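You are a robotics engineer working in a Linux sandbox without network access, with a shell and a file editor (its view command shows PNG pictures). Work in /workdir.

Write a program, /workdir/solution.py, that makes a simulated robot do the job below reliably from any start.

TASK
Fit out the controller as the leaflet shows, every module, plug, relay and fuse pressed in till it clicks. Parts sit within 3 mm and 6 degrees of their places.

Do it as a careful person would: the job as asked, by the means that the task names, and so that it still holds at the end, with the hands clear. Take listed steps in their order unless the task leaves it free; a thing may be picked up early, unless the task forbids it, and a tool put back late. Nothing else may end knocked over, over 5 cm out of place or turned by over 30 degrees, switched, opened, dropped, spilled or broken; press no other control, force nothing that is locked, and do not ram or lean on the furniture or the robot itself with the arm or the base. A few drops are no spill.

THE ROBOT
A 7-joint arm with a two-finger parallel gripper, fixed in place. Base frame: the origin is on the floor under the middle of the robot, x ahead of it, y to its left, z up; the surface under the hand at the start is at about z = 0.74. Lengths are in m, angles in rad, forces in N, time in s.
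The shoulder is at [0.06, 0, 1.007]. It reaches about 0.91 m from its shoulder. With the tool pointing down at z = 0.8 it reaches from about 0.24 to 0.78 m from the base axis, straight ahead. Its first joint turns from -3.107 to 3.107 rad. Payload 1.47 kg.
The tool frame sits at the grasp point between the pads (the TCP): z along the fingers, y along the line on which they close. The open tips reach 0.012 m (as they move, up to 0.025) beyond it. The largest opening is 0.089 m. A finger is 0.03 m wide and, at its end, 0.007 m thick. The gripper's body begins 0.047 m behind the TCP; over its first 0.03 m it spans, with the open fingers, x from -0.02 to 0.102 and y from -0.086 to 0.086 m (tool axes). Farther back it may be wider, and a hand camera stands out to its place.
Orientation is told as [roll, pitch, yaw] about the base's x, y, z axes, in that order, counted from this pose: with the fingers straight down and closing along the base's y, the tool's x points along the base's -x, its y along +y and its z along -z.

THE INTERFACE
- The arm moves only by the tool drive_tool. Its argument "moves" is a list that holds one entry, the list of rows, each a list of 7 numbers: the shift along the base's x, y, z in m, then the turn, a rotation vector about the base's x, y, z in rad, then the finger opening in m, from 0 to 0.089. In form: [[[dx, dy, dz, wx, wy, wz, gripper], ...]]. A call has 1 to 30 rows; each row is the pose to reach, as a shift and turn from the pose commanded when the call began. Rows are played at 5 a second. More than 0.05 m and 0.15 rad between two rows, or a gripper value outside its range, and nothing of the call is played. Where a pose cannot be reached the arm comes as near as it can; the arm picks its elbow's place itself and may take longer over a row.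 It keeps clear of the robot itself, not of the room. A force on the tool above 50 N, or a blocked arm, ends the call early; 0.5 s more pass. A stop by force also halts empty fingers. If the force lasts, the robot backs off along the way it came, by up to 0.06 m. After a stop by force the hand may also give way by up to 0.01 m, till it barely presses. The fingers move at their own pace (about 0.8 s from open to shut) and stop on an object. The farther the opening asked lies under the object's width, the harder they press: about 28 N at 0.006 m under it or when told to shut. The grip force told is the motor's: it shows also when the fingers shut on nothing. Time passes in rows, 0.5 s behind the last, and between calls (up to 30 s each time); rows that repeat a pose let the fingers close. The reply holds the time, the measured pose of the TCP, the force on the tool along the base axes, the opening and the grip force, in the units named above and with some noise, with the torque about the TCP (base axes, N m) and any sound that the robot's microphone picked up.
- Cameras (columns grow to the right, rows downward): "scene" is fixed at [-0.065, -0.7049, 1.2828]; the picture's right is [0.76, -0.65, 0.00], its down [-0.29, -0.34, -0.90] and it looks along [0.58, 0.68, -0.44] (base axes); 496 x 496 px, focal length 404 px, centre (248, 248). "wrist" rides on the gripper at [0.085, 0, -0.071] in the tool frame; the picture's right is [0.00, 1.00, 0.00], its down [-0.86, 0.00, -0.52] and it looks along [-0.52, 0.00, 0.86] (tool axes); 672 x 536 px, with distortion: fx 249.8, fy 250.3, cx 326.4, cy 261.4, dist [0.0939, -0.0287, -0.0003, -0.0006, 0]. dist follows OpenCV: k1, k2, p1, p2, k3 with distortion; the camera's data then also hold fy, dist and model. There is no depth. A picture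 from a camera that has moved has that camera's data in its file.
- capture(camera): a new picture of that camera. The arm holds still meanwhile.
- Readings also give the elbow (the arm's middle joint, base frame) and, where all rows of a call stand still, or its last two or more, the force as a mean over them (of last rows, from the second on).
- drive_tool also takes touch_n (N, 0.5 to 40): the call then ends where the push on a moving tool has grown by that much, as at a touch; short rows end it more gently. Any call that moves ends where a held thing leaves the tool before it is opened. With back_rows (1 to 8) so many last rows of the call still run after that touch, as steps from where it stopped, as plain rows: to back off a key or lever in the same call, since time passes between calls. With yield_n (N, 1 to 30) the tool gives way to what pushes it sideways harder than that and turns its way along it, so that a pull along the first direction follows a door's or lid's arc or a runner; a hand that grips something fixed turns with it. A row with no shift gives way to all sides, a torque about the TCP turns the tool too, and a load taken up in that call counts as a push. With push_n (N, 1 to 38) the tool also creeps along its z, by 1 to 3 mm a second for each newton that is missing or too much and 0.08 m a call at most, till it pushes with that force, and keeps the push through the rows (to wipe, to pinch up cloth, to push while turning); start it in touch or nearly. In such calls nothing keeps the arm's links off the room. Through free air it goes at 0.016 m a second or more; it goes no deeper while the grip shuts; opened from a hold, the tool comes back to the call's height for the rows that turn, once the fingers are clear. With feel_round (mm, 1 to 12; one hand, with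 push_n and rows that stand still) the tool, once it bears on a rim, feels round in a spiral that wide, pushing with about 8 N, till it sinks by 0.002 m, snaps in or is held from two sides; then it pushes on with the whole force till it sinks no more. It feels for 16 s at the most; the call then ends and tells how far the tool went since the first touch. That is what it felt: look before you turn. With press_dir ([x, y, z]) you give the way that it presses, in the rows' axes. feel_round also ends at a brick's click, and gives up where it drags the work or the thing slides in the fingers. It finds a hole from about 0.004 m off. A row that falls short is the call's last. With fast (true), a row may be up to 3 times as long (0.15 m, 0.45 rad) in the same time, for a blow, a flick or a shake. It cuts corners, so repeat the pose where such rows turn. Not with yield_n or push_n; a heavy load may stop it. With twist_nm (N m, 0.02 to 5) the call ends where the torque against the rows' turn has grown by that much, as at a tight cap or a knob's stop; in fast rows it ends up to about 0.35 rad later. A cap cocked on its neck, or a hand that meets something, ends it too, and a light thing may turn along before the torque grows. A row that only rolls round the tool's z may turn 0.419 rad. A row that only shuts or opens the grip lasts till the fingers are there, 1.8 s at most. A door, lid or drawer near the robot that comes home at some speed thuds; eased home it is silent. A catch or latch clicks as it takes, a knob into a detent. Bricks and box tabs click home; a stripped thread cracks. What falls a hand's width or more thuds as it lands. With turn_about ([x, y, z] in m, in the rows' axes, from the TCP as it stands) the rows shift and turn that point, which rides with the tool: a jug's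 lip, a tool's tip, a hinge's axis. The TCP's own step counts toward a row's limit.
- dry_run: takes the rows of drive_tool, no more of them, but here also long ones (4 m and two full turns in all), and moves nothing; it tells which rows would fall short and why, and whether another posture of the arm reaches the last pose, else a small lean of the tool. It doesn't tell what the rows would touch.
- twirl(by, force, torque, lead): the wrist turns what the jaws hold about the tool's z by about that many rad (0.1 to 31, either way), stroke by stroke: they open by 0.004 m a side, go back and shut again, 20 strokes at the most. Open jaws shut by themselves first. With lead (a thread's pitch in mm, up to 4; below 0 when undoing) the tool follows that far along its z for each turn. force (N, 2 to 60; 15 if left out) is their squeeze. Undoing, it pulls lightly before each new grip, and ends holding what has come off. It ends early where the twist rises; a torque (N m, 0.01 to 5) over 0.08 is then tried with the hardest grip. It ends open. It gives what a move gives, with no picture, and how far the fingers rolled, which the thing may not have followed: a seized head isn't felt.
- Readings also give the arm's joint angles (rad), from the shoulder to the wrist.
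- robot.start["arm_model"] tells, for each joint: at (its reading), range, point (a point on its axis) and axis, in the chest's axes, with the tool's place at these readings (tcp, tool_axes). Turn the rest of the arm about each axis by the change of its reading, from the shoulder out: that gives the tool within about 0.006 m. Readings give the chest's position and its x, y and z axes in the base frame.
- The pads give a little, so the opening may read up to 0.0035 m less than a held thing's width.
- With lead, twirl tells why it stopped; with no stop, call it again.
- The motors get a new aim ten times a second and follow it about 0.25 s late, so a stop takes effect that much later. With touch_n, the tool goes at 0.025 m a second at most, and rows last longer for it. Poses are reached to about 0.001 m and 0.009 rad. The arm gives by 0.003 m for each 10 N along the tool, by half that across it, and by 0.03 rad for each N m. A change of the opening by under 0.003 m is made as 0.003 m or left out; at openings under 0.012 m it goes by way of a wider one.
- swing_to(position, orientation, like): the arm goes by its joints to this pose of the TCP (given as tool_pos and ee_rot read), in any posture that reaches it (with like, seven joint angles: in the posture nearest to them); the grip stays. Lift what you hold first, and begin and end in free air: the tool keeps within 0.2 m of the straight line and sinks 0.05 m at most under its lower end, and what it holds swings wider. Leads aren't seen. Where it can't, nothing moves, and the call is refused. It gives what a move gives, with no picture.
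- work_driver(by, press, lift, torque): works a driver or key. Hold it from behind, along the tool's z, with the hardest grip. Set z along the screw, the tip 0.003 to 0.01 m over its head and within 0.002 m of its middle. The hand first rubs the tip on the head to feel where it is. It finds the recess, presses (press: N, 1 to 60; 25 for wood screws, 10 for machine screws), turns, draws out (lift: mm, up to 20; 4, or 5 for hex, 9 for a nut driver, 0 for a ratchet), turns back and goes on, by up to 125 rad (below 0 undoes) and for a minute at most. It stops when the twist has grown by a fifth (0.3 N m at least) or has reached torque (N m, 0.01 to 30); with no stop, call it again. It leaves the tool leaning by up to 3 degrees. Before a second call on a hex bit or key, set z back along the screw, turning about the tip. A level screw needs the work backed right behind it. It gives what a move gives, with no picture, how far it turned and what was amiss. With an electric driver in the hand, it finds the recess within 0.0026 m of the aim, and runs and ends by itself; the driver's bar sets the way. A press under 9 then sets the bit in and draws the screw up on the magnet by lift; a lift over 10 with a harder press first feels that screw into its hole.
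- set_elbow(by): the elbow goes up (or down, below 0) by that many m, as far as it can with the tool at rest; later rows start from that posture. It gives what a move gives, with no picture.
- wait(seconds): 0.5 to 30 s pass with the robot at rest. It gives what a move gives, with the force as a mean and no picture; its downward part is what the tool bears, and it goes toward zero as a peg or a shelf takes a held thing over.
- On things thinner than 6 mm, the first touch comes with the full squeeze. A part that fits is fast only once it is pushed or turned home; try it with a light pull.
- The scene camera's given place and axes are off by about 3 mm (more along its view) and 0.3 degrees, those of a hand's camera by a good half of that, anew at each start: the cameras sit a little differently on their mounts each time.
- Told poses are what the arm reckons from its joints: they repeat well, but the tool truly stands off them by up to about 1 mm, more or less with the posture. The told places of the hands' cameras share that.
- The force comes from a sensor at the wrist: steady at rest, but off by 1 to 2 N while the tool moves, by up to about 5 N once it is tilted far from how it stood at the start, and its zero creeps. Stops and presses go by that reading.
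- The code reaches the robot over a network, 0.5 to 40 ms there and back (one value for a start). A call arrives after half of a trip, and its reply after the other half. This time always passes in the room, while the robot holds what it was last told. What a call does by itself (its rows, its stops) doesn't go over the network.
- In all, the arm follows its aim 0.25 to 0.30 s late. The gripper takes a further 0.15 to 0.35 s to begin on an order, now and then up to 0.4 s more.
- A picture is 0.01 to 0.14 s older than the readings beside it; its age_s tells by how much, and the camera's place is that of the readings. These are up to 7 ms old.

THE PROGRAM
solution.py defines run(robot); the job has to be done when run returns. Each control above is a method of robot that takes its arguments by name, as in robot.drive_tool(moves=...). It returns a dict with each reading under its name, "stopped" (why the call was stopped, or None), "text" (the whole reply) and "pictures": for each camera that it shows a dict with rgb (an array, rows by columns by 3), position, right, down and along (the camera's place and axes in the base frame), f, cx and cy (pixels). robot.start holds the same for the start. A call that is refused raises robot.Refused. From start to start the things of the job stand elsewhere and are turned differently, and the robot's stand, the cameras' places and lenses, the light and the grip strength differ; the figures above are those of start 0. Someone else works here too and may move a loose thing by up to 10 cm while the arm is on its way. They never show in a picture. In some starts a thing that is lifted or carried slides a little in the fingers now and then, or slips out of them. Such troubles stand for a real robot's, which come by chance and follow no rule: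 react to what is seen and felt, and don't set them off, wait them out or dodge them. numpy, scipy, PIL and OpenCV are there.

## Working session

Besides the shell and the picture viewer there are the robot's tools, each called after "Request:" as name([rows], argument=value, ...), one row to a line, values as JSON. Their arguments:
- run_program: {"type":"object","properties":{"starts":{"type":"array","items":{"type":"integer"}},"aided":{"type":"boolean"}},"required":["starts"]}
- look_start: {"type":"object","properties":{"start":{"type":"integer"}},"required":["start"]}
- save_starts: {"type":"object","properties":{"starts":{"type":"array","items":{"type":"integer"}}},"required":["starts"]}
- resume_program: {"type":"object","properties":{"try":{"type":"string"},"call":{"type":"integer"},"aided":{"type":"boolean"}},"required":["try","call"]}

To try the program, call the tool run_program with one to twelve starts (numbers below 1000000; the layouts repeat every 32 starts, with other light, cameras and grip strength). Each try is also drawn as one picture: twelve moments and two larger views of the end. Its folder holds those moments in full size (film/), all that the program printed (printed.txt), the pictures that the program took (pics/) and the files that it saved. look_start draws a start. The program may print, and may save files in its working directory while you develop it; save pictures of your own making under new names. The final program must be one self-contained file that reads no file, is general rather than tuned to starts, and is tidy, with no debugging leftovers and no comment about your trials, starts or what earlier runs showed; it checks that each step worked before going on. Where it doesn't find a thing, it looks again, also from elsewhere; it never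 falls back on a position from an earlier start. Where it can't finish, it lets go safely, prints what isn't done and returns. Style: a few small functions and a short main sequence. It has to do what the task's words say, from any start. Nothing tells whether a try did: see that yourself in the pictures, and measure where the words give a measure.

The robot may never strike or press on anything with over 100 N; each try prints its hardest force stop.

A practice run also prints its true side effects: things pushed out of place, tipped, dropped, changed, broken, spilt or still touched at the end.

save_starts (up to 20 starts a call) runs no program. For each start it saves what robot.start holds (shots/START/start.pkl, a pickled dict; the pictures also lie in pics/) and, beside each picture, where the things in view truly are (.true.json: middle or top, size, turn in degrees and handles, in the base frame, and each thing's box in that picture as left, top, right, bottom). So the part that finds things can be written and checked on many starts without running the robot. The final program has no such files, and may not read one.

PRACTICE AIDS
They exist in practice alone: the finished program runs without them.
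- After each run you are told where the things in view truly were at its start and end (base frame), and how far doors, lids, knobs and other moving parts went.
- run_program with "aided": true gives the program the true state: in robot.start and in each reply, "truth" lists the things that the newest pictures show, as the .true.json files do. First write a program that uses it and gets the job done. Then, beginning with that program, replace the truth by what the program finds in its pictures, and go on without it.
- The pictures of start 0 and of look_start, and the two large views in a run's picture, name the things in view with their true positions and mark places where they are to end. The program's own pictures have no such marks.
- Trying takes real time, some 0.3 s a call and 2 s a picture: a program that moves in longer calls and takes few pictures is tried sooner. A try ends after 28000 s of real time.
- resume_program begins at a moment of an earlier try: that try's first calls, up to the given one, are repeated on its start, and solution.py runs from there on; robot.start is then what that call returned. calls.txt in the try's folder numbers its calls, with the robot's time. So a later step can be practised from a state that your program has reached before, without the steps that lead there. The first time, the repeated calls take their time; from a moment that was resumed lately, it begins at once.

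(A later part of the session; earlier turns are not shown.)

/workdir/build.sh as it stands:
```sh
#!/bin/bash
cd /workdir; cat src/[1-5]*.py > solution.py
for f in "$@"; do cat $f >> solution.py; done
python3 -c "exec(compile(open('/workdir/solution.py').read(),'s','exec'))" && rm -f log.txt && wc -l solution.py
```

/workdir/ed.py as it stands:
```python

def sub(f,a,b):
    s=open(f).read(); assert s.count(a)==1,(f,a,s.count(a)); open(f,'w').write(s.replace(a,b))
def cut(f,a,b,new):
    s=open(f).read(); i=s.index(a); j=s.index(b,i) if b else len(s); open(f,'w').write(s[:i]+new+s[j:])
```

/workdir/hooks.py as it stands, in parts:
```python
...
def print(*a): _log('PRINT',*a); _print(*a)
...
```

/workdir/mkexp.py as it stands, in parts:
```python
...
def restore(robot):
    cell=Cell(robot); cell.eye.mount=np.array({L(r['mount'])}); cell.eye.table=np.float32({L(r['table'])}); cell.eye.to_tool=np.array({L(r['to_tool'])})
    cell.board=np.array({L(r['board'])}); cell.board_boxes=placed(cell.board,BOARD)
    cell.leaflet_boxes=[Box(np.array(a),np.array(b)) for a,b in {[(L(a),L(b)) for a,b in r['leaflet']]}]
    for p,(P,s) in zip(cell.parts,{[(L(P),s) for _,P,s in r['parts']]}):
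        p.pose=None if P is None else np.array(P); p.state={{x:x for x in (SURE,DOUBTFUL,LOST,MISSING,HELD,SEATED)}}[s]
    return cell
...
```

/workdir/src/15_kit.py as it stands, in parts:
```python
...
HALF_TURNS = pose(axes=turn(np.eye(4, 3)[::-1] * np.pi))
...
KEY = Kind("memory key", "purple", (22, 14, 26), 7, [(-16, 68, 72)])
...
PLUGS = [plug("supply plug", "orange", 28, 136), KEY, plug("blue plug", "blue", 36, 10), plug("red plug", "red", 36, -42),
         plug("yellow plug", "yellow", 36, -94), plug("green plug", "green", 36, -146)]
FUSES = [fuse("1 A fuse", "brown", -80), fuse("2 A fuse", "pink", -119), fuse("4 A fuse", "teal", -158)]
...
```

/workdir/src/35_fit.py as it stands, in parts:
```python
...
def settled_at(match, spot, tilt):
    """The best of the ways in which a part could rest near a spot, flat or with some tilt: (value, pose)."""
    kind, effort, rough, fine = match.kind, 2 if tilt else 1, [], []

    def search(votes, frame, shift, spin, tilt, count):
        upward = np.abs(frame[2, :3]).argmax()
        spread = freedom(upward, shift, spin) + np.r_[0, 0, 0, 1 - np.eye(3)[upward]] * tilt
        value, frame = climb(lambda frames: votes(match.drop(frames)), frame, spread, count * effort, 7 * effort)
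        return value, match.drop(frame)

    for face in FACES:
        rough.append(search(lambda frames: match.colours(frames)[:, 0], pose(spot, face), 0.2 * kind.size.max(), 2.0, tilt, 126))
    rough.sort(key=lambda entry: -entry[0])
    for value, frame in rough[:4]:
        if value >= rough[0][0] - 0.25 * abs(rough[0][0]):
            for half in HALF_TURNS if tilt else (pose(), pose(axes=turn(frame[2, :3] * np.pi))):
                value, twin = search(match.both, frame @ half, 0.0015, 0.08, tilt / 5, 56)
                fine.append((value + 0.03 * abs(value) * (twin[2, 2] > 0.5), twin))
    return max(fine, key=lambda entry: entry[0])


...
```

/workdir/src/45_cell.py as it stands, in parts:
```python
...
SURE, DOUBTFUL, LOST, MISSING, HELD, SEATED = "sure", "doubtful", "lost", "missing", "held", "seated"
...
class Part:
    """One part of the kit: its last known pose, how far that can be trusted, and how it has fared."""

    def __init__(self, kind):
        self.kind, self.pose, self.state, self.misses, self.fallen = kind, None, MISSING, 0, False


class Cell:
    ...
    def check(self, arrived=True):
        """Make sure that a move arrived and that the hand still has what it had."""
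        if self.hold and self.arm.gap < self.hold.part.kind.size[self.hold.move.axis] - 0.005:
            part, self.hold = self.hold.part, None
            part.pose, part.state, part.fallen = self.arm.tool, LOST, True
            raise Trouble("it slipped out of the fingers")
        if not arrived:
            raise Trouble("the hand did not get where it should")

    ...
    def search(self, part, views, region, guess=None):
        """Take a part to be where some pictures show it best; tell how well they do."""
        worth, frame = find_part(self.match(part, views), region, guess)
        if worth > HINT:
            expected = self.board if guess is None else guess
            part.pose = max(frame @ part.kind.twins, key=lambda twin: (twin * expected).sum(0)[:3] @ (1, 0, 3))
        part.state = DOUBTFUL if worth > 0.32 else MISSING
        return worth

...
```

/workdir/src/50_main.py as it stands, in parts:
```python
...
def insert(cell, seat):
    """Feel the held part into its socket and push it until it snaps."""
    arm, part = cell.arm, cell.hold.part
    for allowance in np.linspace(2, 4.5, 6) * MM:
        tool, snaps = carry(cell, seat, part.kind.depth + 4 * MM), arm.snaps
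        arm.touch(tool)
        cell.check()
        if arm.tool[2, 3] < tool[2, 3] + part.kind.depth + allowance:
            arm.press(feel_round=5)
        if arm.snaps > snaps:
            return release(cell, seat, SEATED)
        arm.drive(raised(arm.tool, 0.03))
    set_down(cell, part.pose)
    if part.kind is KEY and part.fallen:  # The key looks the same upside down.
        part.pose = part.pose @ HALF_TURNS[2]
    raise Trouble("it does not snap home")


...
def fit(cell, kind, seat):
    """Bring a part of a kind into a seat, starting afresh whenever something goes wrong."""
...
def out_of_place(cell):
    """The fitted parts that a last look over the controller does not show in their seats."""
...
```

```bash
cd /workdir && cat src/10_model.py src/20_arm.py src/30_vision.py; cat hooks.py
```

```text
"""Fit out the controller: modules, supply plug and key, terminal plugs, relays and fuses.

The wrist camera finds the board, the leaflet and the loose parts. Each part is then picked,
measured in the hand and pushed home until it snaps. A part that has been moved or has slipped
is looked for again, and is set down in a better way first if it cannot go in as it lies.
"""
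import itertools
from collections import namedtuple
from functools import cached_property, lru_cache

import cv2
import numpy as np
from scipy.optimize import least_squares
from scipy.spatial.transform import Rotation

MM = 0.001
TABLE = 0.74
UP = np.array([0.0, 0.0, 1.0])
RANDOM = np.random.default_rng(0)


class Trouble(Exception):
    """A step did not work out as planned."""


# ---------------------------------------------------------------- geometry
# A pose is a 4 x 4 matrix. Most of these functions also take stacks of poses.

Box = namedtuple("Box", "pose half")
inverse = np.linalg.inv


def pose(position=(0, 0, 0), axes=np.eye(3)):
    matrix = np.zeros(np.broadcast_shapes(np.shape(position)[:-1], np.shape(axes)[:-2]) + (4, 4))
    matrix[..., :3, :3], matrix[..., :3, 3], matrix[..., 3, 3] = axes, position, 1
    return matrix


def turn(vector):
    return Rotation.from_rotvec(vector).as_matrix()


def turn_between(start, end):
    return Rotation.from_matrix(end[..., :3, :3] @ start[:3, :3].T).as_rotvec()


def apart(first, second):
    """The distance and the angle between two poses."""
    return length(first[:3, 3] - second[:3, 3]), length(turn_between(first, second))


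def apply(frame, points):
    return np.swapaxes(frame[..., :3, :3] @ np.swapaxes(points, -1, -2) + frame[..., :3, 3:], -1, -2)


def raised(frame, height):
    return pose(UP * height) @ frame


def length(vectors):
    return np.sqrt(np.einsum("...i,...i", vectors, vectors))


def unit(vectors):
    return vectors / (length(vectors)[..., None] + 1e-12)


def heading(vectors):
    return np.arctan2(vectors[..., 1], vectors[..., 0])


def wrapped(angle):
    return (angle + np.pi) % (2 * np.pi) - np.pi


def grid(*ticks):
    return np.stack(np.meshgrid(*ticks, indexing="ij"), -1).reshape(-1, len(ticks))


def span(low, high):
    """The box between two corners given in mm."""
    low, high = np.array(low) * MM, np.array(high) * MM
    return Box(pose((low + high) / 2), np.abs(high - low) / 2)


def collar(x, y, long, wide, foot, top):
    """The four walls of a socket for a part of that length and width, all in mm."""
    a, b, wall = long / 2 + 0.4, wide / 2 + 0.4, 2.9
    return [box for s in (-1, 1) for box in (
        span((x + s * a, y - b - wall, foot), (x + s * (a + wall), y + b + wall, top)),
        span((x - a - wall, y + s * b, foot), (x + a + wall, y + s * (b + wall), top)))]


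def placed(frame, boxes):
    return [Box(frame @ box.pose, box.half) for box in boxes]


def outside(points, box):
    """How far points lie outside a box."""
    local = (points - box.pose[:3, 3]) @ box.pose[:3, :3]
    return length(np.maximum(np.abs(local) - box.half, 0))


def separation(poses, halves, box):
    """The widest gap between each of some boxes and another, over the separating axes."""
    local = inverse(box.pose) @ poses
    own = np.swapaxes(local[:, :3, :3], 1, 2)
    other = np.broadcast_to(np.eye(3), own.shape)
    crossed = np.cross(own[:, :, None], other[:, None]).reshape(-1, 9, 3)
    axes = np.concatenate([own, other, unit(crossed)], 1)
    extent = np.abs(axes) @ box.half + (np.abs(axes @ local[:, :3, :3]) * halves[:, None]).sum(-1)
    return (np.abs(axes @ local[:, :3, 3:])[..., 0] - extent).max(1)


def clearance(frames, riding, fixed, limit=0.02):
    """For each frame, how far the boxes that ride on it stay from the fixed ones, up to a limit."""
    if not len(frames):
        return np.zeros(0)
    poses = frames[:, None] @ np.array([box.pose for box in riding])
    halves = np.array([box.half for box in riding])
    centres, radii = poses[..., :3, 3], length(halves)
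    middle = centres.mean((0, 1))
    extent = (length(centres - middle) + radii).max()
    least = np.full(len(frames), limit)
    for box in fixed:
        if outside(middle, box) < extent + limit:
            at, which = np.nonzero((outside(centres, box) - radii < least[:, None]) & (least[:, None] > 0))
            if len(at):
                np.minimum.at(least, at, separation(poses[at, which], halves[which], box))
    return least


def first_hits(eye, points, boxes):
    """For each point, the share of the way from the eye to it that is free of boxes."""
    if len(points) > 12000:
        return np.concatenate([first_hits(eye, batch, boxes) for batch in np.array_split(points, 8)])
    shares = np.ones(len(points))
    centres = np.array([box.pose[:3, 3] for box in boxes]).reshape(-1, 3) - eye
    cones = length(centres) ** 2 - np.array([box.half @ box.half for box in boxes])
    within = centres @ unit(points - eye).T > np.where(cones > 0, np.sqrt(np.abs(cones)), -np.inf)[:, None]
    for k in np.flatnonzero(within.any(1)):
        axes, half, near = boxes[k].pose[:3, :3].T, boxes[k].half[:, None], np.flatnonzero(within[k])
        origin, way = -axes @ centres[k, :, None], axes @ (points[near] - eye).T + 1e-12
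        a, b = (-half - origin) / way, (half - origin) / way
        enter, leave = np.minimum(a, b).max(0), np.maximum(a, b).min(0)
        shares[near] = np.minimum(shares[near], np.where((enter < leave) & (leave > 0), enter, 1))
    return shares


def hidden(eye, points, boxes):
    return first_hits(eye, points, boxes) < 1


# ---------------------------------------------------------------- the hand and the arm

OPEN = 0.089
LEVEL = np.diag([-1.0, 1.0, -1.0])
CAMERA = np.array([0.085, 0.0, -0.071])
SHOULDER = np.array([0.06, 0.0, 1.007])
REACH = 0.638
PUSH = 25
PALM = [span((-22, -52, -80), (22, 52, -47)), span((-38, -52, -160), (38, 52, -80))]
WRIST = [span((-61, -25, -120), (-30, 25, -69)), span((-48, -48, -290), (48, 48, -160)), span((72, -20, -102), (116, 20, -57)),
         span((72, -20, -60), (103, 20, -47)), span((35, -11, -128), (83, 11, -82))]


def attitude(yaw, pitch):
    """Tool axes with the camera ahead along yaw and the fingers leaning ahead by pitch."""
    return Rotation.from_euler("ZY", [yaw, -pitch]).as_matrix() @ np.diag([1.0, -1.0, -1.0])


def tip_length(gap):
    """How far the fingertips reach beyond the TCP; they swing on links."""
    return np.sqrt(0.055 ** 2 - (gap / 2 - 0.009) ** 2) - 0.030


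def finger_boxes(gap):
    y, tip = gap / 2 / MM, tip_length(gap) / MM
    pieces = [(15.5, 7, tip - 42, tip), (9.5, 13.5, tip - 45, tip - 12),
              (16, 18, tip - 58, tip - 40), (12, 32, tip - 72, tip - 53), (9, 53.5 - y / 4, -85, tip - 59 - y / 4)]
    return [span((-x, side * y, top), (x, side * (y + thick), end))
            for x, thick, top, end in pieces for side in (-1, 1)]


def hand_boxes(gap):
    return finger_boxes(gap) + PALM + WRIST


def stretch(tools):
    """The distance from the shoulder to the wrist; the arm is straight at 0.649."""
    flange = tools[..., :3, 3] - 0.247 * tools[..., :3, 2] - SHOULDER
    along = (flange * tools[..., :3, 2]).sum(-1)
    return np.hypot(along, np.sqrt((flange ** 2).sum(-1) - along ** 2) - 0.076)


def twist(tools):
    """How far the hand is turned from having its camera on the far side."""
    bearing = heading(tools[..., :3, 3] - 0.247 * tools[..., :3, 2] - SHOULDER)
    return wrapped(bearing - heading(tools[..., :3, 1]) - np.pi / 2)


class Kinematics:
    """The arm's joints, as told at the start."""

    def __init__(self, start):
        model, chest = start["arm_model"], np.array(start["chest position"])
        self.at, self.range = np.array(model["at"]), np.array(model["range"])
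        self.points, self.axes = np.array(model["point"]) + chest, unit(np.array(model["axis"]))
        self.tool = pose(np.array(model["tcp"]) + chest,
                         Rotation.from_matrix(np.transpose(model["tool_axes"])).as_matrix())

    def forward(self, joints):
        """The tool's pose and its Jacobian."""
        spins = turn(self.axes * (joints - self.at)[:, None])
        links = pose(self.points - (spins @ self.points[..., None])[..., 0], spins)
        frames = np.array(list(itertools.accumulate(links, np.matmul)))
        tool = frames[-1] @ self.tool
        axes = (frames[:, :3, :3] @ self.axes[..., None])[..., 0]
        levers = tool[:3, 3] - apply(frames, self.points[:, None])[:, 0]
        return tool, np.vstack([np.cross(axes, levers).T, axes.T])

    def solve(self, goal, joints=None):
        """Joints for a tool pose, near those given or else with the elbow up; None if there are none."""
        if stretch(goal) > REACH + 0.005:
            return None
        margin = 0.15 if joints is None else 0.03
        if joints is None:
            bearing = heading(goal[:3, 3] - 0.247 * goal[:3, 2] - SHOULDER)
            joints = np.array([bearing, 0.2, 0, 1.6, 0, 1.2, twist(goal)])
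        ease = np.array([1, 1, 0.3, 1, 0.6, 1, 1])
        for _ in range(60):
            tool, jacobian = self.forward(joints)
            error = np.r_[goal[:3, 3] - tool[:3, 3], turn_between(tool, goal)]
            if np.abs(error).max() < 3e-4:
                inside = (joints > self.range[:, 0] + margin) & (joints < self.range[:, 1] - margin)
                return joints if inside.all() else None
            jacobian = jacobian * ease
            step = ease * (jacobian.T @ np.linalg.solve(jacobian @ jacobian.T + 1e-4 * np.eye(6), error))
            joints = joints + step * min(1, 0.3 / np.abs(step).max())
        return None

    def sweep(self, first, last):
        """The tool's poses along a swing between two sets of joints."""
        count = int(np.abs(last - first)[:6].max() / 0.025 + abs(last - first)[6] / 0.1) + 2
        return np.array([self.forward(joints)[0] for joints in np.linspace(first, last, count)])


class Arm:
    """Moves the tool to poses of the base frame and keeps the newest readings."""

    def __init__(self, robot):
        self.robot, self.kinematics = robot, Kinematics(robot.start)
        self.opening, self.snaps = min(OPEN, robot.start["finger_gap"]), 0
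        self.note(robot.start)
        self.aim = self.tool

    def note(self, reply):
        self.tool = pose(reply["tool_pos"], Rotation.from_euler("xyz", reply["ee_rot"]).as_matrix() @ LEVEL)
        self.joints, self.force = np.array(reply["joint angles"]), np.array(reply["force"])
        self.gap, self.stopped = reply["finger_gap"], reply["stopped"]
        self.snaps += any(line.startswith("heard") and ("snap" in line or "click" in line)
                          for line in reply["text"].splitlines())

    def play(self, rows, **options):
        rows = [[float(value) for value in row] + [self.opening] for row in rows]
        self.note(self.robot.drive_tool(moves=[rows], **options))

    def settle(self, goal, slack=0.003):
        distance, angle = apart(self.tool, goal)
        arrived = distance < slack and angle < 10 * slack and not self.stopped
        self.aim = goal if arrived else self.tool
        return arrived

    def drive(self, goal, step=0.03, **options):
        """Go straight to a pose; tell whether the tool got there."""
        for _ in range(2):
            way = np.r_[goal[:3, 3] - self.tool[:3, 3], turn_between(self.aim, goal)]
            count = min(int(max(length(way[:3]) / step, length(way[3:]) / 0.12)) + 1, 29)
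            self.play([way * k / count for k in range(1, count + 1)] + [way], **options)
            if self.settle(goal) or self.stopped:
                break
        return self.aim is goal

    def touch(self, goal):
        """Go gently towards a pose until something is touched."""
        self.drive(goal, 0.002, touch_n=3)

    def swing(self, goal, joints):
        """Go to a pose by the joints; tell whether the tool got there."""
        angles = Rotation.from_matrix(goal[:3, :3] @ LEVEL).as_euler("xyz")
        self.note(self.robot.swing_to(position=goal[:3, 3].tolist(), orientation=angles.tolist(), like=joints.tolist()))
        return self.settle(goal, 0.025)

    def set_fingers(self, opening):
        self.opening = float(np.clip(opening, 0, OPEN))
        self.play([np.zeros(6)])

    def rest(self):
        self.note(self.robot.wait(seconds=0.5))

    def press(self, slant=0.0, **options):
        """Bear down firmly, then ease off; a slant towards the base offsets the way in which the arm gives."""
        way = (-UP - slant * unit(self.tool[:3, 3] * (1, 1, 0))).tolist()
        self.play([np.zeros(6)] * 8, push_n=PUSH, press_dir=way, **options)
        if self.force[2] > 6:
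            self.play([np.zeros(6)] * 5, push_n=2, press_dir=way)
        self.aim = self.tool


# ---------------------------------------------------------------- pictures

TABLE_TINT = np.array([1.045, 1.0, 0.9], np.float32)
HUES = {"red": (3, 11, 0.35), "orange": (20, 10, 0.42), "brown": (20, 13, 0.3), "yellow": (45, 11, 0.4),
        "green": (127, 27, 0.28), "teal": (174, 20, 0.28), "blue": (219, 15, 0.35), "purple": (268, 22, 0.28),
        "pink": (346, 20, 0.25), "coil": (18, 11, 0.4)}


def ramp(values, low, high):
    return np.clip((values - low) / (high - low), 0, 1)


def blur(image, sigma):
    return cv2.GaussianBlur(image, (0, 0), sigma)


def sample(image, pixels):
    """The image's values at pixel positions, 0 outside it."""
    flat = pixels.reshape(-1, 2).astype(np.float32)
    padded = np.resize(flat, (len(flat) // 1024 + 1, 1024, 2))
    values = cv2.remap(image, padded, None, cv2.INTER_LINEAR)
    return values.reshape((-1,) + image.shape[2:])[:len(flat)].reshape(pixels.shape[:-1] + image.shape[2:])


def told_pose(picture):
    axes = Rotation.from_matrix(np.transpose([picture["right"], picture["down"], picture["along"]]))
    return pose(picture["position"], axes.as_matrix())


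class Eye:
    """The wrist camera: how it sits on its mount, and the table's colour in its pictures."""

    def __init__(self, picture, tool):
        self.lens = np.array([[picture["f"], 0, picture["cx"]], [0, picture["fy"], picture["cy"]], [0, 0, 1]])
        self.distortion, self.shape = np.array(picture["dist"], float), picture["rgb"].shape[:2]
        self.coarse = grid(np.arange(0.5, self.shape[0], 2), np.arange(0.5, self.shape[1], 2))[:, ::-1]
        plane = cv2.undistortPoints(self.coarse[:, None].copy(), self.lens, self.distortion)[:, 0]
        self.rays = unit(np.c_[plane, np.ones(len(plane))])
        self.to_tool, self.mount, self.table = inverse(told_pose(picture)) @ tool, pose(), None

    def project(self, points):
        """Pixels of points given in the camera's frame."""
        depth = np.maximum(points[..., 2], 1e-3)
        x, y = points[..., 0] / depth, points[..., 1] / depth
        k1, k2, p1, p2, k3 = self.distortion
        r2 = np.minimum(x * x + y * y, 3.0)
        gain = 1 + r2 * (k1 + r2 * (k2 + r2 * k3)) + 2 * (p1 * y + p2 * x) * (r2 < 3)
        return np.stack([self.lens[0, 0] * (x * gain + p2 * r2) + self.lens[0, 2],
                         self.lens[1, 1] * (y * gain + p1 * r2) + self.lens[1, 2]], -1)

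    def spread(self, coarse):
        """A picture-sized map from values on the coarse rays."""
        return cv2.resize(coarse.astype(np.float32).reshape(self.shape[0] // 2, -1), self.shape[::-1])


class View:
    """One picture, with the maps that are drawn from it."""

    def __init__(self, eye, picture, gap):
        self.eye, self.rgb, self.told = eye, picture["rgb"], told_pose(picture)
        self.tool = self.told @ eye.to_tool
        self.hand = placed(self.tool, finger_boxes(gap) + PALM)

    @property
    def image(self):
        return self.rgb.astype(np.float32)

    @property
    def camera(self):
        return self.told @ self.eye.mount

    def project(self, points):
        return self.eye.project(apply(inverse(self.camera), points))

    def covered(self, boxes, margin=0.002):
        """The pixels on which any of these boxes show."""
        far = apply(self.camera, self.eye.rays)
        return self.eye.spread(hidden(self.camera[:3, 3], far, [Box(b.pose, b.half + margin) for b in boxes]))

    @cached_property
    def open(self):
        """The pixels that the hand leaves free."""
        return 1 - self.covered(self.hand)

    @property
    def on_table(self):
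        rays = self.eye.rays @ self.camera[:3, :3].T
        hits = self.camera[:3, 3] + rays * (TABLE - self.camera[2, 3]) / np.minimum(rays[:, 2:], -1e-3)
        return self.eye.spread((np.abs(hits[:, 0] - 0.62) < 0.39) & (np.abs(hits[:, 1] + 0.01) < 0.61))

    @cached_property
    def tones(self):
        """Hue, saturation, brightness against the table nearby, and how much bluer than the table."""
        image = blur(self.image, 0.8) / self.eye.table
        logs = np.log(image + 0.04)
        blueness = logs[..., 2] - (logs[..., 0] + logs[..., 1]) / 2
        bare = (np.abs(blueness) < 0.06) * (np.abs(logs[..., 0] - logs[..., 1]) < 0.05) * self.open * self.on_table
        total, count = (blur(cv2.resize(m, None, fx=1 / 8, fy=1 / 8, interpolation=cv2.INTER_AREA), 6)
                        for m in (bare * image[..., 1], bare))
        light = cv2.resize((total + 0.008) / (count + 0.01), self.eye.shape[::-1])
        hue, saturation, value = cv2.split(cv2.cvtColor(image * TABLE_TINT, cv2.COLOR_RGB2HSV))
        return np.float16([hue, saturation, value / light, blueness])

    def colour(self, name):
        """For each pixel, from -1 to 1, how surely it has that colour."""
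        return (colour_evidence(name, *np.float32(self.tones)) * self.open).astype(np.float32)

    @cached_property
    def gold(self):
        """How much each pixel looks like a thin, warm stripe."""
        image = self.image / self.eye.table * TABLE_TINT
        warmth = np.sqrt(np.maximum(image[..., :2].mean(-1) - image[..., 2], 0) + 0.02)
        return cv2.morphologyEx(warmth, cv2.MORPH_TOPHAT, np.ones((17, 17))) * self.open

    @cached_property
    def slopes(self):
        """The picture's structure tensor, scaled so that faint and strong edges weigh much alike."""
        image = blur(np.sqrt(self.image + 4), 0.7)
        dx, dy = (cv2.Sobel(image, cv2.CV_32F, *order, scale=1 / 8) for order in ((1, 0), (0, 1)))
        tensor = np.stack([(dx * dx).sum(-1), 2 * (dx * dy).sum(-1), (dy * dy).sum(-1)], -1)
        strength = np.sqrt(tensor[..., 0] + tensor[..., 2])
        peak = blur(cv2.dilate(strength, np.ones((5, 5))), 1.2)
        tensor /= (peak + 2 * np.median(strength) + 0.12)[..., None] ** 2
        return np.int16(np.dstack([tensor, np.ones_like(peak)]) * 4096)

    def slopes_at(self, pixels):
        """The tensor's three terms at some pixels, and whether these lie within the picture."""
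        return sample(self.slopes, pixels) / np.float32(4096)


def colour_evidence(name, hue, saturation, value, blueness):
    neutral = ramp(blueness, 0.04, 0.09) * ramp(saturation, 0.32, 0.22)
    if name == "white":
        bright = blur(cv2.dilate(value, np.ones((3, 3))), 1)
        return neutral * (1 + ramp(bright, 0.5, 0.9)) - 1
    if name == "paper":
        return (2 * ramp(blueness, 0.03, 0.08) - 1) * ramp(saturation, 0.5, 0.35)
    if name == "print":
        pale = np.log(value * (1 - saturation) + 0.05)
        return 1.5 * blur(ramp(cv2.morphologyEx(pale, cv2.MORPH_TOPHAT, np.ones((9, 9))), 0.15, 0.4), 2) - 0.2
    if name == "grey":
        against = np.maximum(ramp(saturation, 0.25, 0.4), ramp(value, 0.7, 0.9) * (1 - neutral))
        return neutral * ramp(value, 1.1, 0.9) * ramp(value, 0.3, 0.55) - against
    if name == "black":
        dark = ramp(value, 0.6, 0.35) * ramp(saturation * value, 0.16, 0.09)
        return np.maximum(2 * dark, 1.4 * neutral * ramp(value, 0.95, 0.75)) - 1
    if name == "amber":
        tinted = ramp(saturation, 0.25, 0.4) * ramp(np.abs(hue - 38), 28, 18)
        return 0.5 * np.maximum(tinted, 0.5 * ramp(value, 0.7, 0.4)) - 0.5 * ramp(value, 0.75, 0.95) * (1 - tinted)
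    middle, width, least = HUES[name]
    match = ramp(np.abs((hue - middle + 180) % 360 - 180), width + 3, width - 3)
    match *= ramp(saturation, least - 0.08, least + 0.08)
    if name == "coil":
        return 2.5 * match * ramp(value, 0.12, 0.3) - 0.3
    if name in ("orange", "brown"):
        match *= ramp(value, 0.3, 0.6) if name == "orange" else ramp(value, 1.1, 0.8)
    if name == "pink":
        match *= ramp(saturation, 0.62, 0.52)
    return (match - (1 - match) * (1 - 0.7 * neutral)) * ramp(value, 0.08, 0.25)




# ================= dev hooks
import pickle, time, zlib
np.set_printoptions(precision=1, suppress=True, linewidth=200)
_NAMES={'grey power module':'power module','orange supply plug':'supply plug','black processor module':'processor module','purple memory key':'memory key','blue input module':'input module','blue terminal plug':'blue plug','red output module':'output module','red terminal plug':'red plug','yellow analogue module':'analogue module','yellow terminal plug':'yellow plug','green bus module':'bus module','green terminal plug':'green plug','plug-in relay':'relay'}
class _D: told=set(); limit=2700; n=0; t0=time.time(); time=0; truth=None; cell=None; log=open('log.txt','w',buffering=1)
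_print=print
def _log(*a): _print(f'[{_D.time:.0f}|{time.time()-_D.t0:.0f}|p{_D.n}]',*a,file=_D.log)
def print(*a): _log('PRINT',*a); _print(*a)
def _P(P): return 'None' if P is None else f'{P[:3,3]*1000} yaw{np.degrees(heading(P[:3,0])):.0f} up{np.round(P[2,:3],2).tolist()}'
def _err(kind,P):
    ts=[t for t in _D.truth or [] if _NAMES.get(t['name'])==kind.name]
    if not ts or P is None: return ''
    t=min(ts,key=lambda t:length(np.array(t['centre'])-P[:3,3]))
    c=(P@np.r_[0.0015*kind.keyed,0,0.0035*kind.keyed,1])[:3]
    return f" ERR{(c-t['centre'])*1000} dyaw{wrapped(heading(P[:3,0])-np.radians(t['yaw']+90))*57.3:.0f} tilt{t['tilt']}"
_note=Arm.note
def _note2(self,reply):
    _note(self,reply); _D.time=reply['time']; _D.reply=reply
    e=[l for l in reply['text'].split('\n') if l and not l.startswith(('time','tool_pos','ee_rot','force','torque','finger_gap','gripper_force','joint','elbow','chest')) and 'mean' not in l]
    e=[x for x in e if not any(w in x for w in ('as much as was asked','heard: snap','it sank and bears','since the first touch','stops so far'))]
    if e and _D.time>0: _log('   reply',[x[:110] for x in e])
    if getattr(_D,'goal',None) is not None: _log('     ',(self.tool[:3,3]-_D.goal[:3,3])*1000,self.force,np.degrees(turn_between(_D.goal,self.tool)))
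Arm.note=_note2
_press=Arm.press
def _press2(self,**k):
    s=self.snaps; t=self.tool; _press(self,**k); _log('  press',k,'snaps',self.snaps-s,'went',(self.tool-t)[:3,3]*1000,self.force)
Arm.press=_press2
_swing=Arm.swing
def _swing2(self,goal,joints):
    try: r=_swing(self,goal,joints)
    except self.robot.Refused as e: _log('   REFUSED',str(e)[:300],np.round(self.joints,2).tolist(),np.round(joints,2).tolist()); raise
    if not r or np.abs(self.joints-joints).max()>0.4: _log('   swing',r,np.round(self.joints-joints,2).tolist(),apart(self.tool,goal))
    return r
Arm.swing=_swing2
_drive=Arm.drive
def _drive2(self,goal,*a,**k):
    r=_drive(self,goal,*a,**k)
    if not r and getattr(_D,'goal',None) is None: _log('   drive fell short',(self.tool[:3,3]-goal[:3,3])*1000,np.degrees(turn_between(goal,self.tool)),self.force,str(self.stopped)[:20])
    return r
Arm.drive=_drive2
def _look(self):
    r=self.robot.capture(camera='wrist'); pic=r['pictures']['wrist']; _D.truth=r.get('truth'); _D.cell=self; _D.n+=1
    pickle.dump(dict(pic={k:v for k,v in pic.items() if k!='rgb'},png=cv2.imencode('.png',pic['rgb'])[1],tool=self.arm.tool,gap=self.arm.gap,joints=self.arm.joints,truth=_D.truth,mount=self.eye.mount,to_tool=self.eye.to_tool,table=self.eye.table,board=self.board,leaflet=[tuple(b) for b in self.leaflet_boxes],parts=[(p.kind.name,p.pose,p.state) for p in self.parts],held=self.hold and self.hold.held),open(f'p{_D.n:03d}.pkl','wb'))
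    for p in self.among(SEATED):
        ts=[t for t in _D.truth or [] if _NAMES.get(t['name'])==p.kind.name]
        if ts:
            d=min(length(np.array(t['centre'])-(p.pose@np.r_[0.0015*p.kind.keyed,0,0.0035*p.kind.keyed,1])[:3]) for t in ts)
            if d>0.0035 and (p.kind is not RELAY or d<0.025) and p.kind.name not in _D.told: _D.told.add(p.kind.name); _log('UNSEATED',p.kind.name,_err(p.kind,p.pose))
    if time.time()-_D.t0>_D.limit: raise RuntimeError('dev time limit')
    v=View(self.eye,pic,self.arm.gap); v.n=_D.n; return v
Cell.look=_look
def _wrap(owner,name,before=None,after=None):
    f=getattr(owner,name) if owner else globals()[name]
    def g(*a,**k):
        if before: before(*a,**k)
        r=f(*a,**k)
        if after: after(r,*a,**k)
        return r
    setattr(owner,name,g) if owner else globals().__setitem__(name,g)
_wrap(None,'find_board',after=lambda r,*a:_log('board',round(r[0],2),_P(r[1])))
_wrap(None,'find_leaflet',after=lambda r,*a:_log('leaflet',round(r[0],2),_P(r[1])))
_wrap(None,'calibrate',after=lambda r,eye,*a:_log('calibrated',_P(r),eye.mount[:3,3]*1000))
_wrap(None,'find_part',after=lambda r,m,region,*a:_log(' find',m.kind.name,[v.n for v in m.views],'region',np.round(np.r_[region.mean(0)[:2],np.ptp(region[:,0])/2],3).tolist(),round(r[0],2),_P(r[1]),_err(m.kind,r[1])))
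_wrap(Match,'refine',after=lambda r,m,f:_log('  refine',m.kind.name,np.round(m.quality(r),2).tolist(),'moved',(r-f)[:3,3]*1000,_err(m.kind,r),'DENIED' if m.quality(r).sum()<0.45 else ''))
_wrap(None,'choose',after=lambda r,cell,kind,seat:_log('MOVE',r[0].kind.name,'seat' if r[1].goal is seat else 'to '+_P(r[1].goal),'from',_P(r[0].pose),'axis',r[1].axis,'SKEW' if r[1].breadth>r[0].kind.size[r[1].axis]+MM else '',f'lean {np.degrees(np.arccos(min(1,-(r[0].pose@r[1].grip)[2,2]))):.0f} twist {twist(r[0].pose@r[1].grip):.1f} tip',(r[1].grip@np.r_[0,0,tip_length(r[0].kind.size[r[1].axis]),1])[:3]*1000))
_wrap(None,'follow_slide',after=lambda r,kind,held,axis,before,now:_log('  slide',1.0,(inverse(held)@r)[:3,3]*1000,np.degrees(turn_between(held,r)),_err(kind,now.tool@r)))
_wrap(None,'find_held',after=lambda r,m,f,axis:_log('  held',None if r is None else ((m.views[0].tool@r-f)[:3,3]*1000,np.round(m.quality(m.views[0].tool@r),2).tolist(),_err(m.kind,m.views[0].tool@r))))
_wrap(None,'pick',after=lambda r,cell,*a:_log('  gripped',cell.arm.gap,_D.reply['gripper_force']))
_wrap(Cell,'examine',before=lambda cell,part:_log(' EXAMINE',part.kind.name,part.state))
_wrap(Cell,'survey',before=lambda cell:_log(' SURVEY'))
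```

```bash
cd /workdir && mkdir -p old/v6 && cp src/* old/v6/ && python3 - <<'E'
from ed import *
sub('src/35_fit.py',"(twin[2, 2] > 0.5), twin))","(abs(twin[2, 2]) > 0.5), twin))")
sub('src/45_cell.py','''    """One part of the kit: its last known pose, how far that can be trusted, and how it has fared."""

    def __init__(self, kind):
        self.kind, self.pose, self.state, self.misses, self.fallen = kind, None, MISSING, 0, False
''','''    """One part of the kit: its last known pose, how far that can be trusted, and how it has fared."""

    def __init__(self, kind):
        self.kind, self.pose, self.state, self.twins = kind, None, MISSING, kind.twins
        self.misses, self.fallen = 0, False
''')
sub('src/45_cell.py',"part.pose, part.state, part.fallen = self.arm.tool, LOST, True","part.pose, part.state, part.twins, part.fallen = self.arm.tool, LOST, part.kind.twins, True")
sub('src/45_cell.py',"max(frame @ part.kind.twins,","max(frame @ part.twins,")
sub('src/50_main.py','''    if part.kind is KEY and part.fallen:  # The key looks the same upside down.
        part.pose = part.pose @ HALF_TURNS[2]
''','''    if part.fallen and part.kind in PLUGS + FUSES:  # These look much the same upside down.
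        part.pose, part.twins = part.pose @ HALF_TURNS[2], HALF_TURNS
''')
E
cat mkexp.py; grep -n "green plug" runs/033_start193/log.txt | cut -c1-220 | head -40; grep -n capture runs/033_start193/calls.txt | sed -n 50,66p; ls exp*.py
```

```text
# mkexp.py run n body : experiment that restores the cell from picture n
import sys
from dev import *
run,n=sys.argv[1],int(sys.argv[2]); r=rec(run,n); L=lambda a:None if a is None else np.round(a,6).tolist()
print(f'''
def restore(robot):
    cell=Cell(robot); cell.eye.mount=np.array({L(r['mount'])}); cell.eye.table=np.float32({L(r['table'])}); cell.eye.to_tool=np.array({L(r['to_tool'])})
    cell.board=np.array({L(r['board'])}); cell.board_boxes=placed(cell.board,BOARD)
    cell.leaflet_boxes=[Box(np.array(a),np.array(b)) for a,b in {[(L(a),L(b)) for a,b in r['leaflet']]}]
    for p,(P,s) in zip(cell.parts,{[(L(P),s) for _,P,s in r['parts']]}):
        p.pose=None if P is None else np.array(P); p.state={{x:x for x in (SURE,DOUBTFUL,LOST,MISSING,HELD,SEATED)}}[s]
    return cell
''')
17:[57|146|p18]  find green plug [9, 10, 11, 12, 13, 14, 15, 16, 17, 18] region [0.589, -0.007, 0.339] 0.72 [575.1 231.7 753. ] yaw32 up[0.0, 0.0, 1.0]  ERR[ 1.1 -0.3  0. ] dyaw1 tilt0
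108:[457|607|p44]   refine green plug [0.56, 0.71] moved [-0.1  0.  -0.2]  ERR[ 1.  -0.3 -0.2] dyaw0 tilt0 
143:[607|770|p52] MOVE green plug seat from [575.  231.7 752.8] yaw31 up[0.0, 0.0, 1.0] axis 1  lean 0 twist -0.1 tip [-0.  0. -2.]
144:[613|775|p53]   refine green plug [0.77, 0.77] moved [-0.1 -0.4 -0.1]  ERR[ 0.9 -0.7 -0.3] dyaw0 tilt0 
149:[625|783|p54] PRINT green plug: it slipped out of the fingers
150:[626|784|p54]  EXAMINE green plug lost
151:[640|795|p57]  find green plug [55, 56, 57] region [0.464, 0.028, 0.228] 0.74 [394.1  24.1 753. ] yaw171 up[-0.0, -0.0, -1.0]  ERR[ 1.1 -0.9  0. ] dyaw-180 tilt180
152:[640|795|p57]   refine green plug [0.77, 0.71] moved [-0.   0.   0.2]  ERR[ 1.1 -0.9  0.2] dyaw0 tilt180 
156:[640|796|p57]  EXAMINE green plug doubtful
157:[658|808|p60]  find green plug [58, 59, 60] region [0.394, 0.024, 0.048] 0.62 [393.9  24.1 753. ] yaw171 up[0.0, 0.0, 1.0]  ERR[ 0.9 -0.9  0. ] dyaw-180 tilt180
158:[658|808|p60]   refine green plug [0.75, 0.51] moved [0.  0.  0.2]  ERR[ 0.9 -0.9  0.2] dyaw0 tilt180 
159:[658|808|p60] MOVE green plug seat from [393.9  24.1 753.2] yaw-9 up[0.0, 0.0, 1.0] axis 1  lean 0 twist 0.2 tip [-0.  0. -2.]
160:[665|814|p61]   refine green plug [0.82, 0.6] moved [ 0.3 -0.2 -0.3]  ERR[ 1.2 -1.  -0.1] dyaw-1 tilt180 
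184:[760|902|p69] PRINT green plug: it does not snap home
185:[761|903|p69]  EXAMINE green plug doubtful
186:[776|917|p72]  find green plug [70, 71, 72] region [0.394, 0.023, 0.048] 0.61 [395.3  22.9 753. ] yaw-9 up[0.0, 0.0, 1.0]  ERR[ 0.3 -1.1  0. ] dyaw1 tilt180
187:[776|917|p72]   refine green plug [0.76, 0.5] moved [0.1 0.1 0.2]  ERR[ 0.3 -1.   0.2] dyaw1 tilt180 
188:[776|917|p72] MOVE green plug seat from [395.3  23.  753.2] yaw-9 up[0.0, 0.0, 1.0] axis 1  lean 0 twist 0.2 tip [-0.  0. -2.]
189:[784|923|p73]   refine green plug [0.83, 0.61] moved [ 0.4  0.1 -0.2]  ERR[ 0.7 -1.  -0.1] dyaw0 tilt180 
213:[904|1061|p81] PRINT green plug: it does not snap home
214:[905|1061|p81]  EXAMINE green plug doubtful
215:[920|1077|p84]  find green plug [82, 83, 84] region [0.396, 0.023, 0.048] 0.61 [397.1  22.3 753. ] yaw-9 up[0.0, 0.0, 1.0]  ERR[ 0.1 -0.7  0. ] dyaw1 tilt180
216:[920|1077|p84]   refine green plug [0.76, 0.5] moved [0.1 0.1 0.4]  ERR[ 0.2 -0.6  0.4] dyaw1 tilt180 
217:[920|1077|p84] MOVE green plug seat from [397.2  22.4 753.4] yaw-9 up[0.0, 0.0, 1.0] axis 1  lean 0 twist 0.2 tip [-0.  0. -2.]
218:[928|1083|p85]   refine green plug [0.82, 0.61] moved [ 0.4 -0.3 -0.1]  ERR[ 0.6 -0.9  0.2] dyaw1 tilt180 
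242:[1008|1187|p93] PRINT green plug: it does not snap home
243:[1009|1188|p93]  EXAMINE green plug doubtful
244:[1024|1201|p96]  find green plug [94, 95, 96] region [0.397, 0.022, 0.045] 0.62 [398.4  21.5 753. ] yaw-9 up[0.0, 0.0, 1.0] 
245:[1024|1202|p96]   refine green plug [0.77, 0.5] moved [0.1 0.1 0.3]  
246:[1024|1202|p96] MOVE green plug seat from [398.5  21.6 753.3] yaw-9 up[0.0, 0.0, 1.0] axis 1  lean 0 twist 0.2 tip [-0.  0. -2.]
247:[1031|1208|p97]   refine green plug [0.82, 0.62] moved [ 0.4 -0.  -0.2]  
271:[1126|1326|p105] PRINT green plug: it does not snap home
272:[1127|1327|p105]  EXAMINE green plug doubtful
273:[1142|1341|p108]  find green plug [106, 107, 108] region [0.398, 0.022, 0.048] 0.62 [399.9  21.  753. ] yaw-9 up[0.0, 0.0, 1.0]  ERR[ 0.9 -1.   0. ] dyaw1 tilt180
274:[1142|1341|p108]   refine green plug [0.77, 0.5] moved [-0.1  0.   0.1]  ERR[ 0.8 -0.9  0.1] dyaw1 tilt180 
275:[1142|1341|p108] MOVE green plug seat from [399.8  21.1 753.1] yaw-9 up[0.0, 0.0, 1.0] axis 1  lean 0 twist 0.2 tip [-0.  0. -2.]
276:[1149|1348|p109]   refine green plug [0.84, 0.6] moved [ 0.1  0.1 -0. ]  ERR[ 0.9 -0.9  0.1] dyaw-0 tilt180 
300:[1255|1501|p117] PRINT green plug: it does not snap home
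301:[1256|1501|p117]  EXAMINE green plug doubtful
302:[1271|1517|p120]  find green plug [118, 119, 120] region [0.4, 0.02, 0.048] 0.61 [400.4  20.3 753. ] yaw-10 up[0.0, 0.0, 1.0]  ERR[ 0.4 -0.7  0. ] dyaw0 tilt180
344:344 563.9 s capture
348:348 569.5 s capture
352:352 572.9 s capture
375:375 613.2 s capture
379:379 621.3 s capture
386:386 631.6 s capture
389:389 635.8 s capture
392:392 640.0 s capture
396:396 649.2 s capture
399:399 653.5 s capture
402:402 657.8 s capture
406:406 664.8 s capture
410:410 670.6 s capture
415:415 677.5 s capture
424:424 703.0 s capture
431:431 714.9 s capture
438:438 724.1 s capture
exp1.py
exp10.py
exp11.py
exp12.py
exp13.py
exp2.py
exp3.py
exp4.py
exp5.py
exp6.py
exp7.py
exp8.py
exp9.py
```

```bash
cd /workdir && python3 mkexp.py 033_start193 61 > exp14.py && cat >> exp14.py <<'E'
def run(robot):
    cell=restore(robot)
    part=[p for p in cell.parts if p.kind.name=='green plug'][0]; part.fallen=True
    print(fit(cell,part.kind,cell.board@part.kind.seats[0]))
    print([p.kind.name for p in out_of_place(cell)])
E
./build.sh hooks.py exp14.py; sed -n 400,407p runs/033_start193/calls.txt
```

```text
1490 solution.py
400 656.7 s swing_to
401 657.8 s wait
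402 657.8 s capture
403 660.4 s drive_tool
404 663.8 s swing_to
405 664.8 s wait
406 664.8 s capture
407 666.6 s drive_tool
```

Request:
resume_program(try="033_start193", call=406, aided=true)

```text
start 193: the program ran to its end; ended at 1668 s after 880 calls; force stops 0; side effects: none; picture: runs/034_start193/film.png
truly, at the start (base frame, m): grey power module middle [0.786, 0.333, 0.771], turned -66.0 degrees; orange supply plug middle [0.516, -0.227, 0.753], turned -77.0 degrees; black processor module middle [0.727, -0.252, 0.771], turned -115.0 degrees; purple memory key middle [0.473, 0.427, 0.753], turned -109.0 degrees; blue input module middle [0.659, 0.352, 0.771], turned -80.0 degrees; blue terminal plug middle [0.565, 0.309, 0.753], turned -84.0 degrees; red output module middle [0.788, -0.349, 0.771], turned -75.0 degrees; red terminal plug middle [0.463, -0.27, 0.753], turned -102.0 degrees; yellow analogue module middle [0.678, -0.379, 0.771], turned -107.0 degrees; yellow terminal plug middle [0.589, -0.335, 0.753], turned -114.0 degrees; green bus module middle [0.66, 0.215, 0.771], turned -76.0 degrees; green terminal plug middle [0.574, 0.232, 0.753], turned -59.0 degrees; plug-in relay middle [0.413, 0.32, 0.758], turned -84.0 degrees; plug-in relay middle [0.394, -0.168, 0.758], turned -114.0 degrees; plug-in relay middle [0.405, 0.258, 0.758], turned -86.0 degrees; plug-in relay middle [0.366, -0.239, 0.758], turned -54.0 degrees
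truly, at the end (base frame, m): grey power module middle [0.646, 0.116, 0.787], turned -90.0 degrees; orange supply plug middle [0.628, 0.116, 0.825], turned -90.0 degrees; black processor module middle [0.646, 0.048, 0.787], turned -90.0 degrees; purple memory key middle [0.628, 0.048, 0.825], turned -90.0 degrees; blue input module middle [0.646, -0.01, 0.787], turned -90.0 degrees; blue terminal plug middle [0.628, -0.01, 0.825], turned -90.0 degrees; red output module middle [0.646, -0.062, 0.787], turned -90.0 degrees; red terminal plug middle [0.628, -0.062, 0.825], turned -90.0 degrees; yellow analogue module middle [0.646, -0.114, 0.787], turned -90.0 degrees; yellow terminal plug middle [0.628, -0.114, 0.825], turned -90.0 degrees; green bus module middle [0.645, -0.165, 0.788], turned -90.0 degrees; plug-in relay middle [0.413, 0.32, 0.758], turned -84.0 degrees; plug-in relay middle [0.394, -0.168, 0.758], turned -114.0 degrees; plug-in relay middle [0.405, 0.258, 0.758], turned -86.0 degrees; plug-in relay middle [0.366, -0.239, 0.758], turned -54.0 degrees; plug-in relay middle [0.48, 0.112, 0.758], turned -88.0 degrees
green plug: it slipped out of the fingers
green plug: it is nowhere to be seen
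green plug: it is nowhere to be seen
green plug: it is nowhere to be seen
green plug: it is nowhere to be seen
green plug: it is nowhere to be seen
green plug: it is nowhere to be seen
green plug: it is nowhere to be seen
green plug: it is nowhere to be seen
green plug: it is nowhere to be seen
green plug: it is nowhere to be seen
green plug: it is nowhere to be seen
green plug: it is nowhere to be seen
green plug: it is nowhere to be seen
False
[]
```

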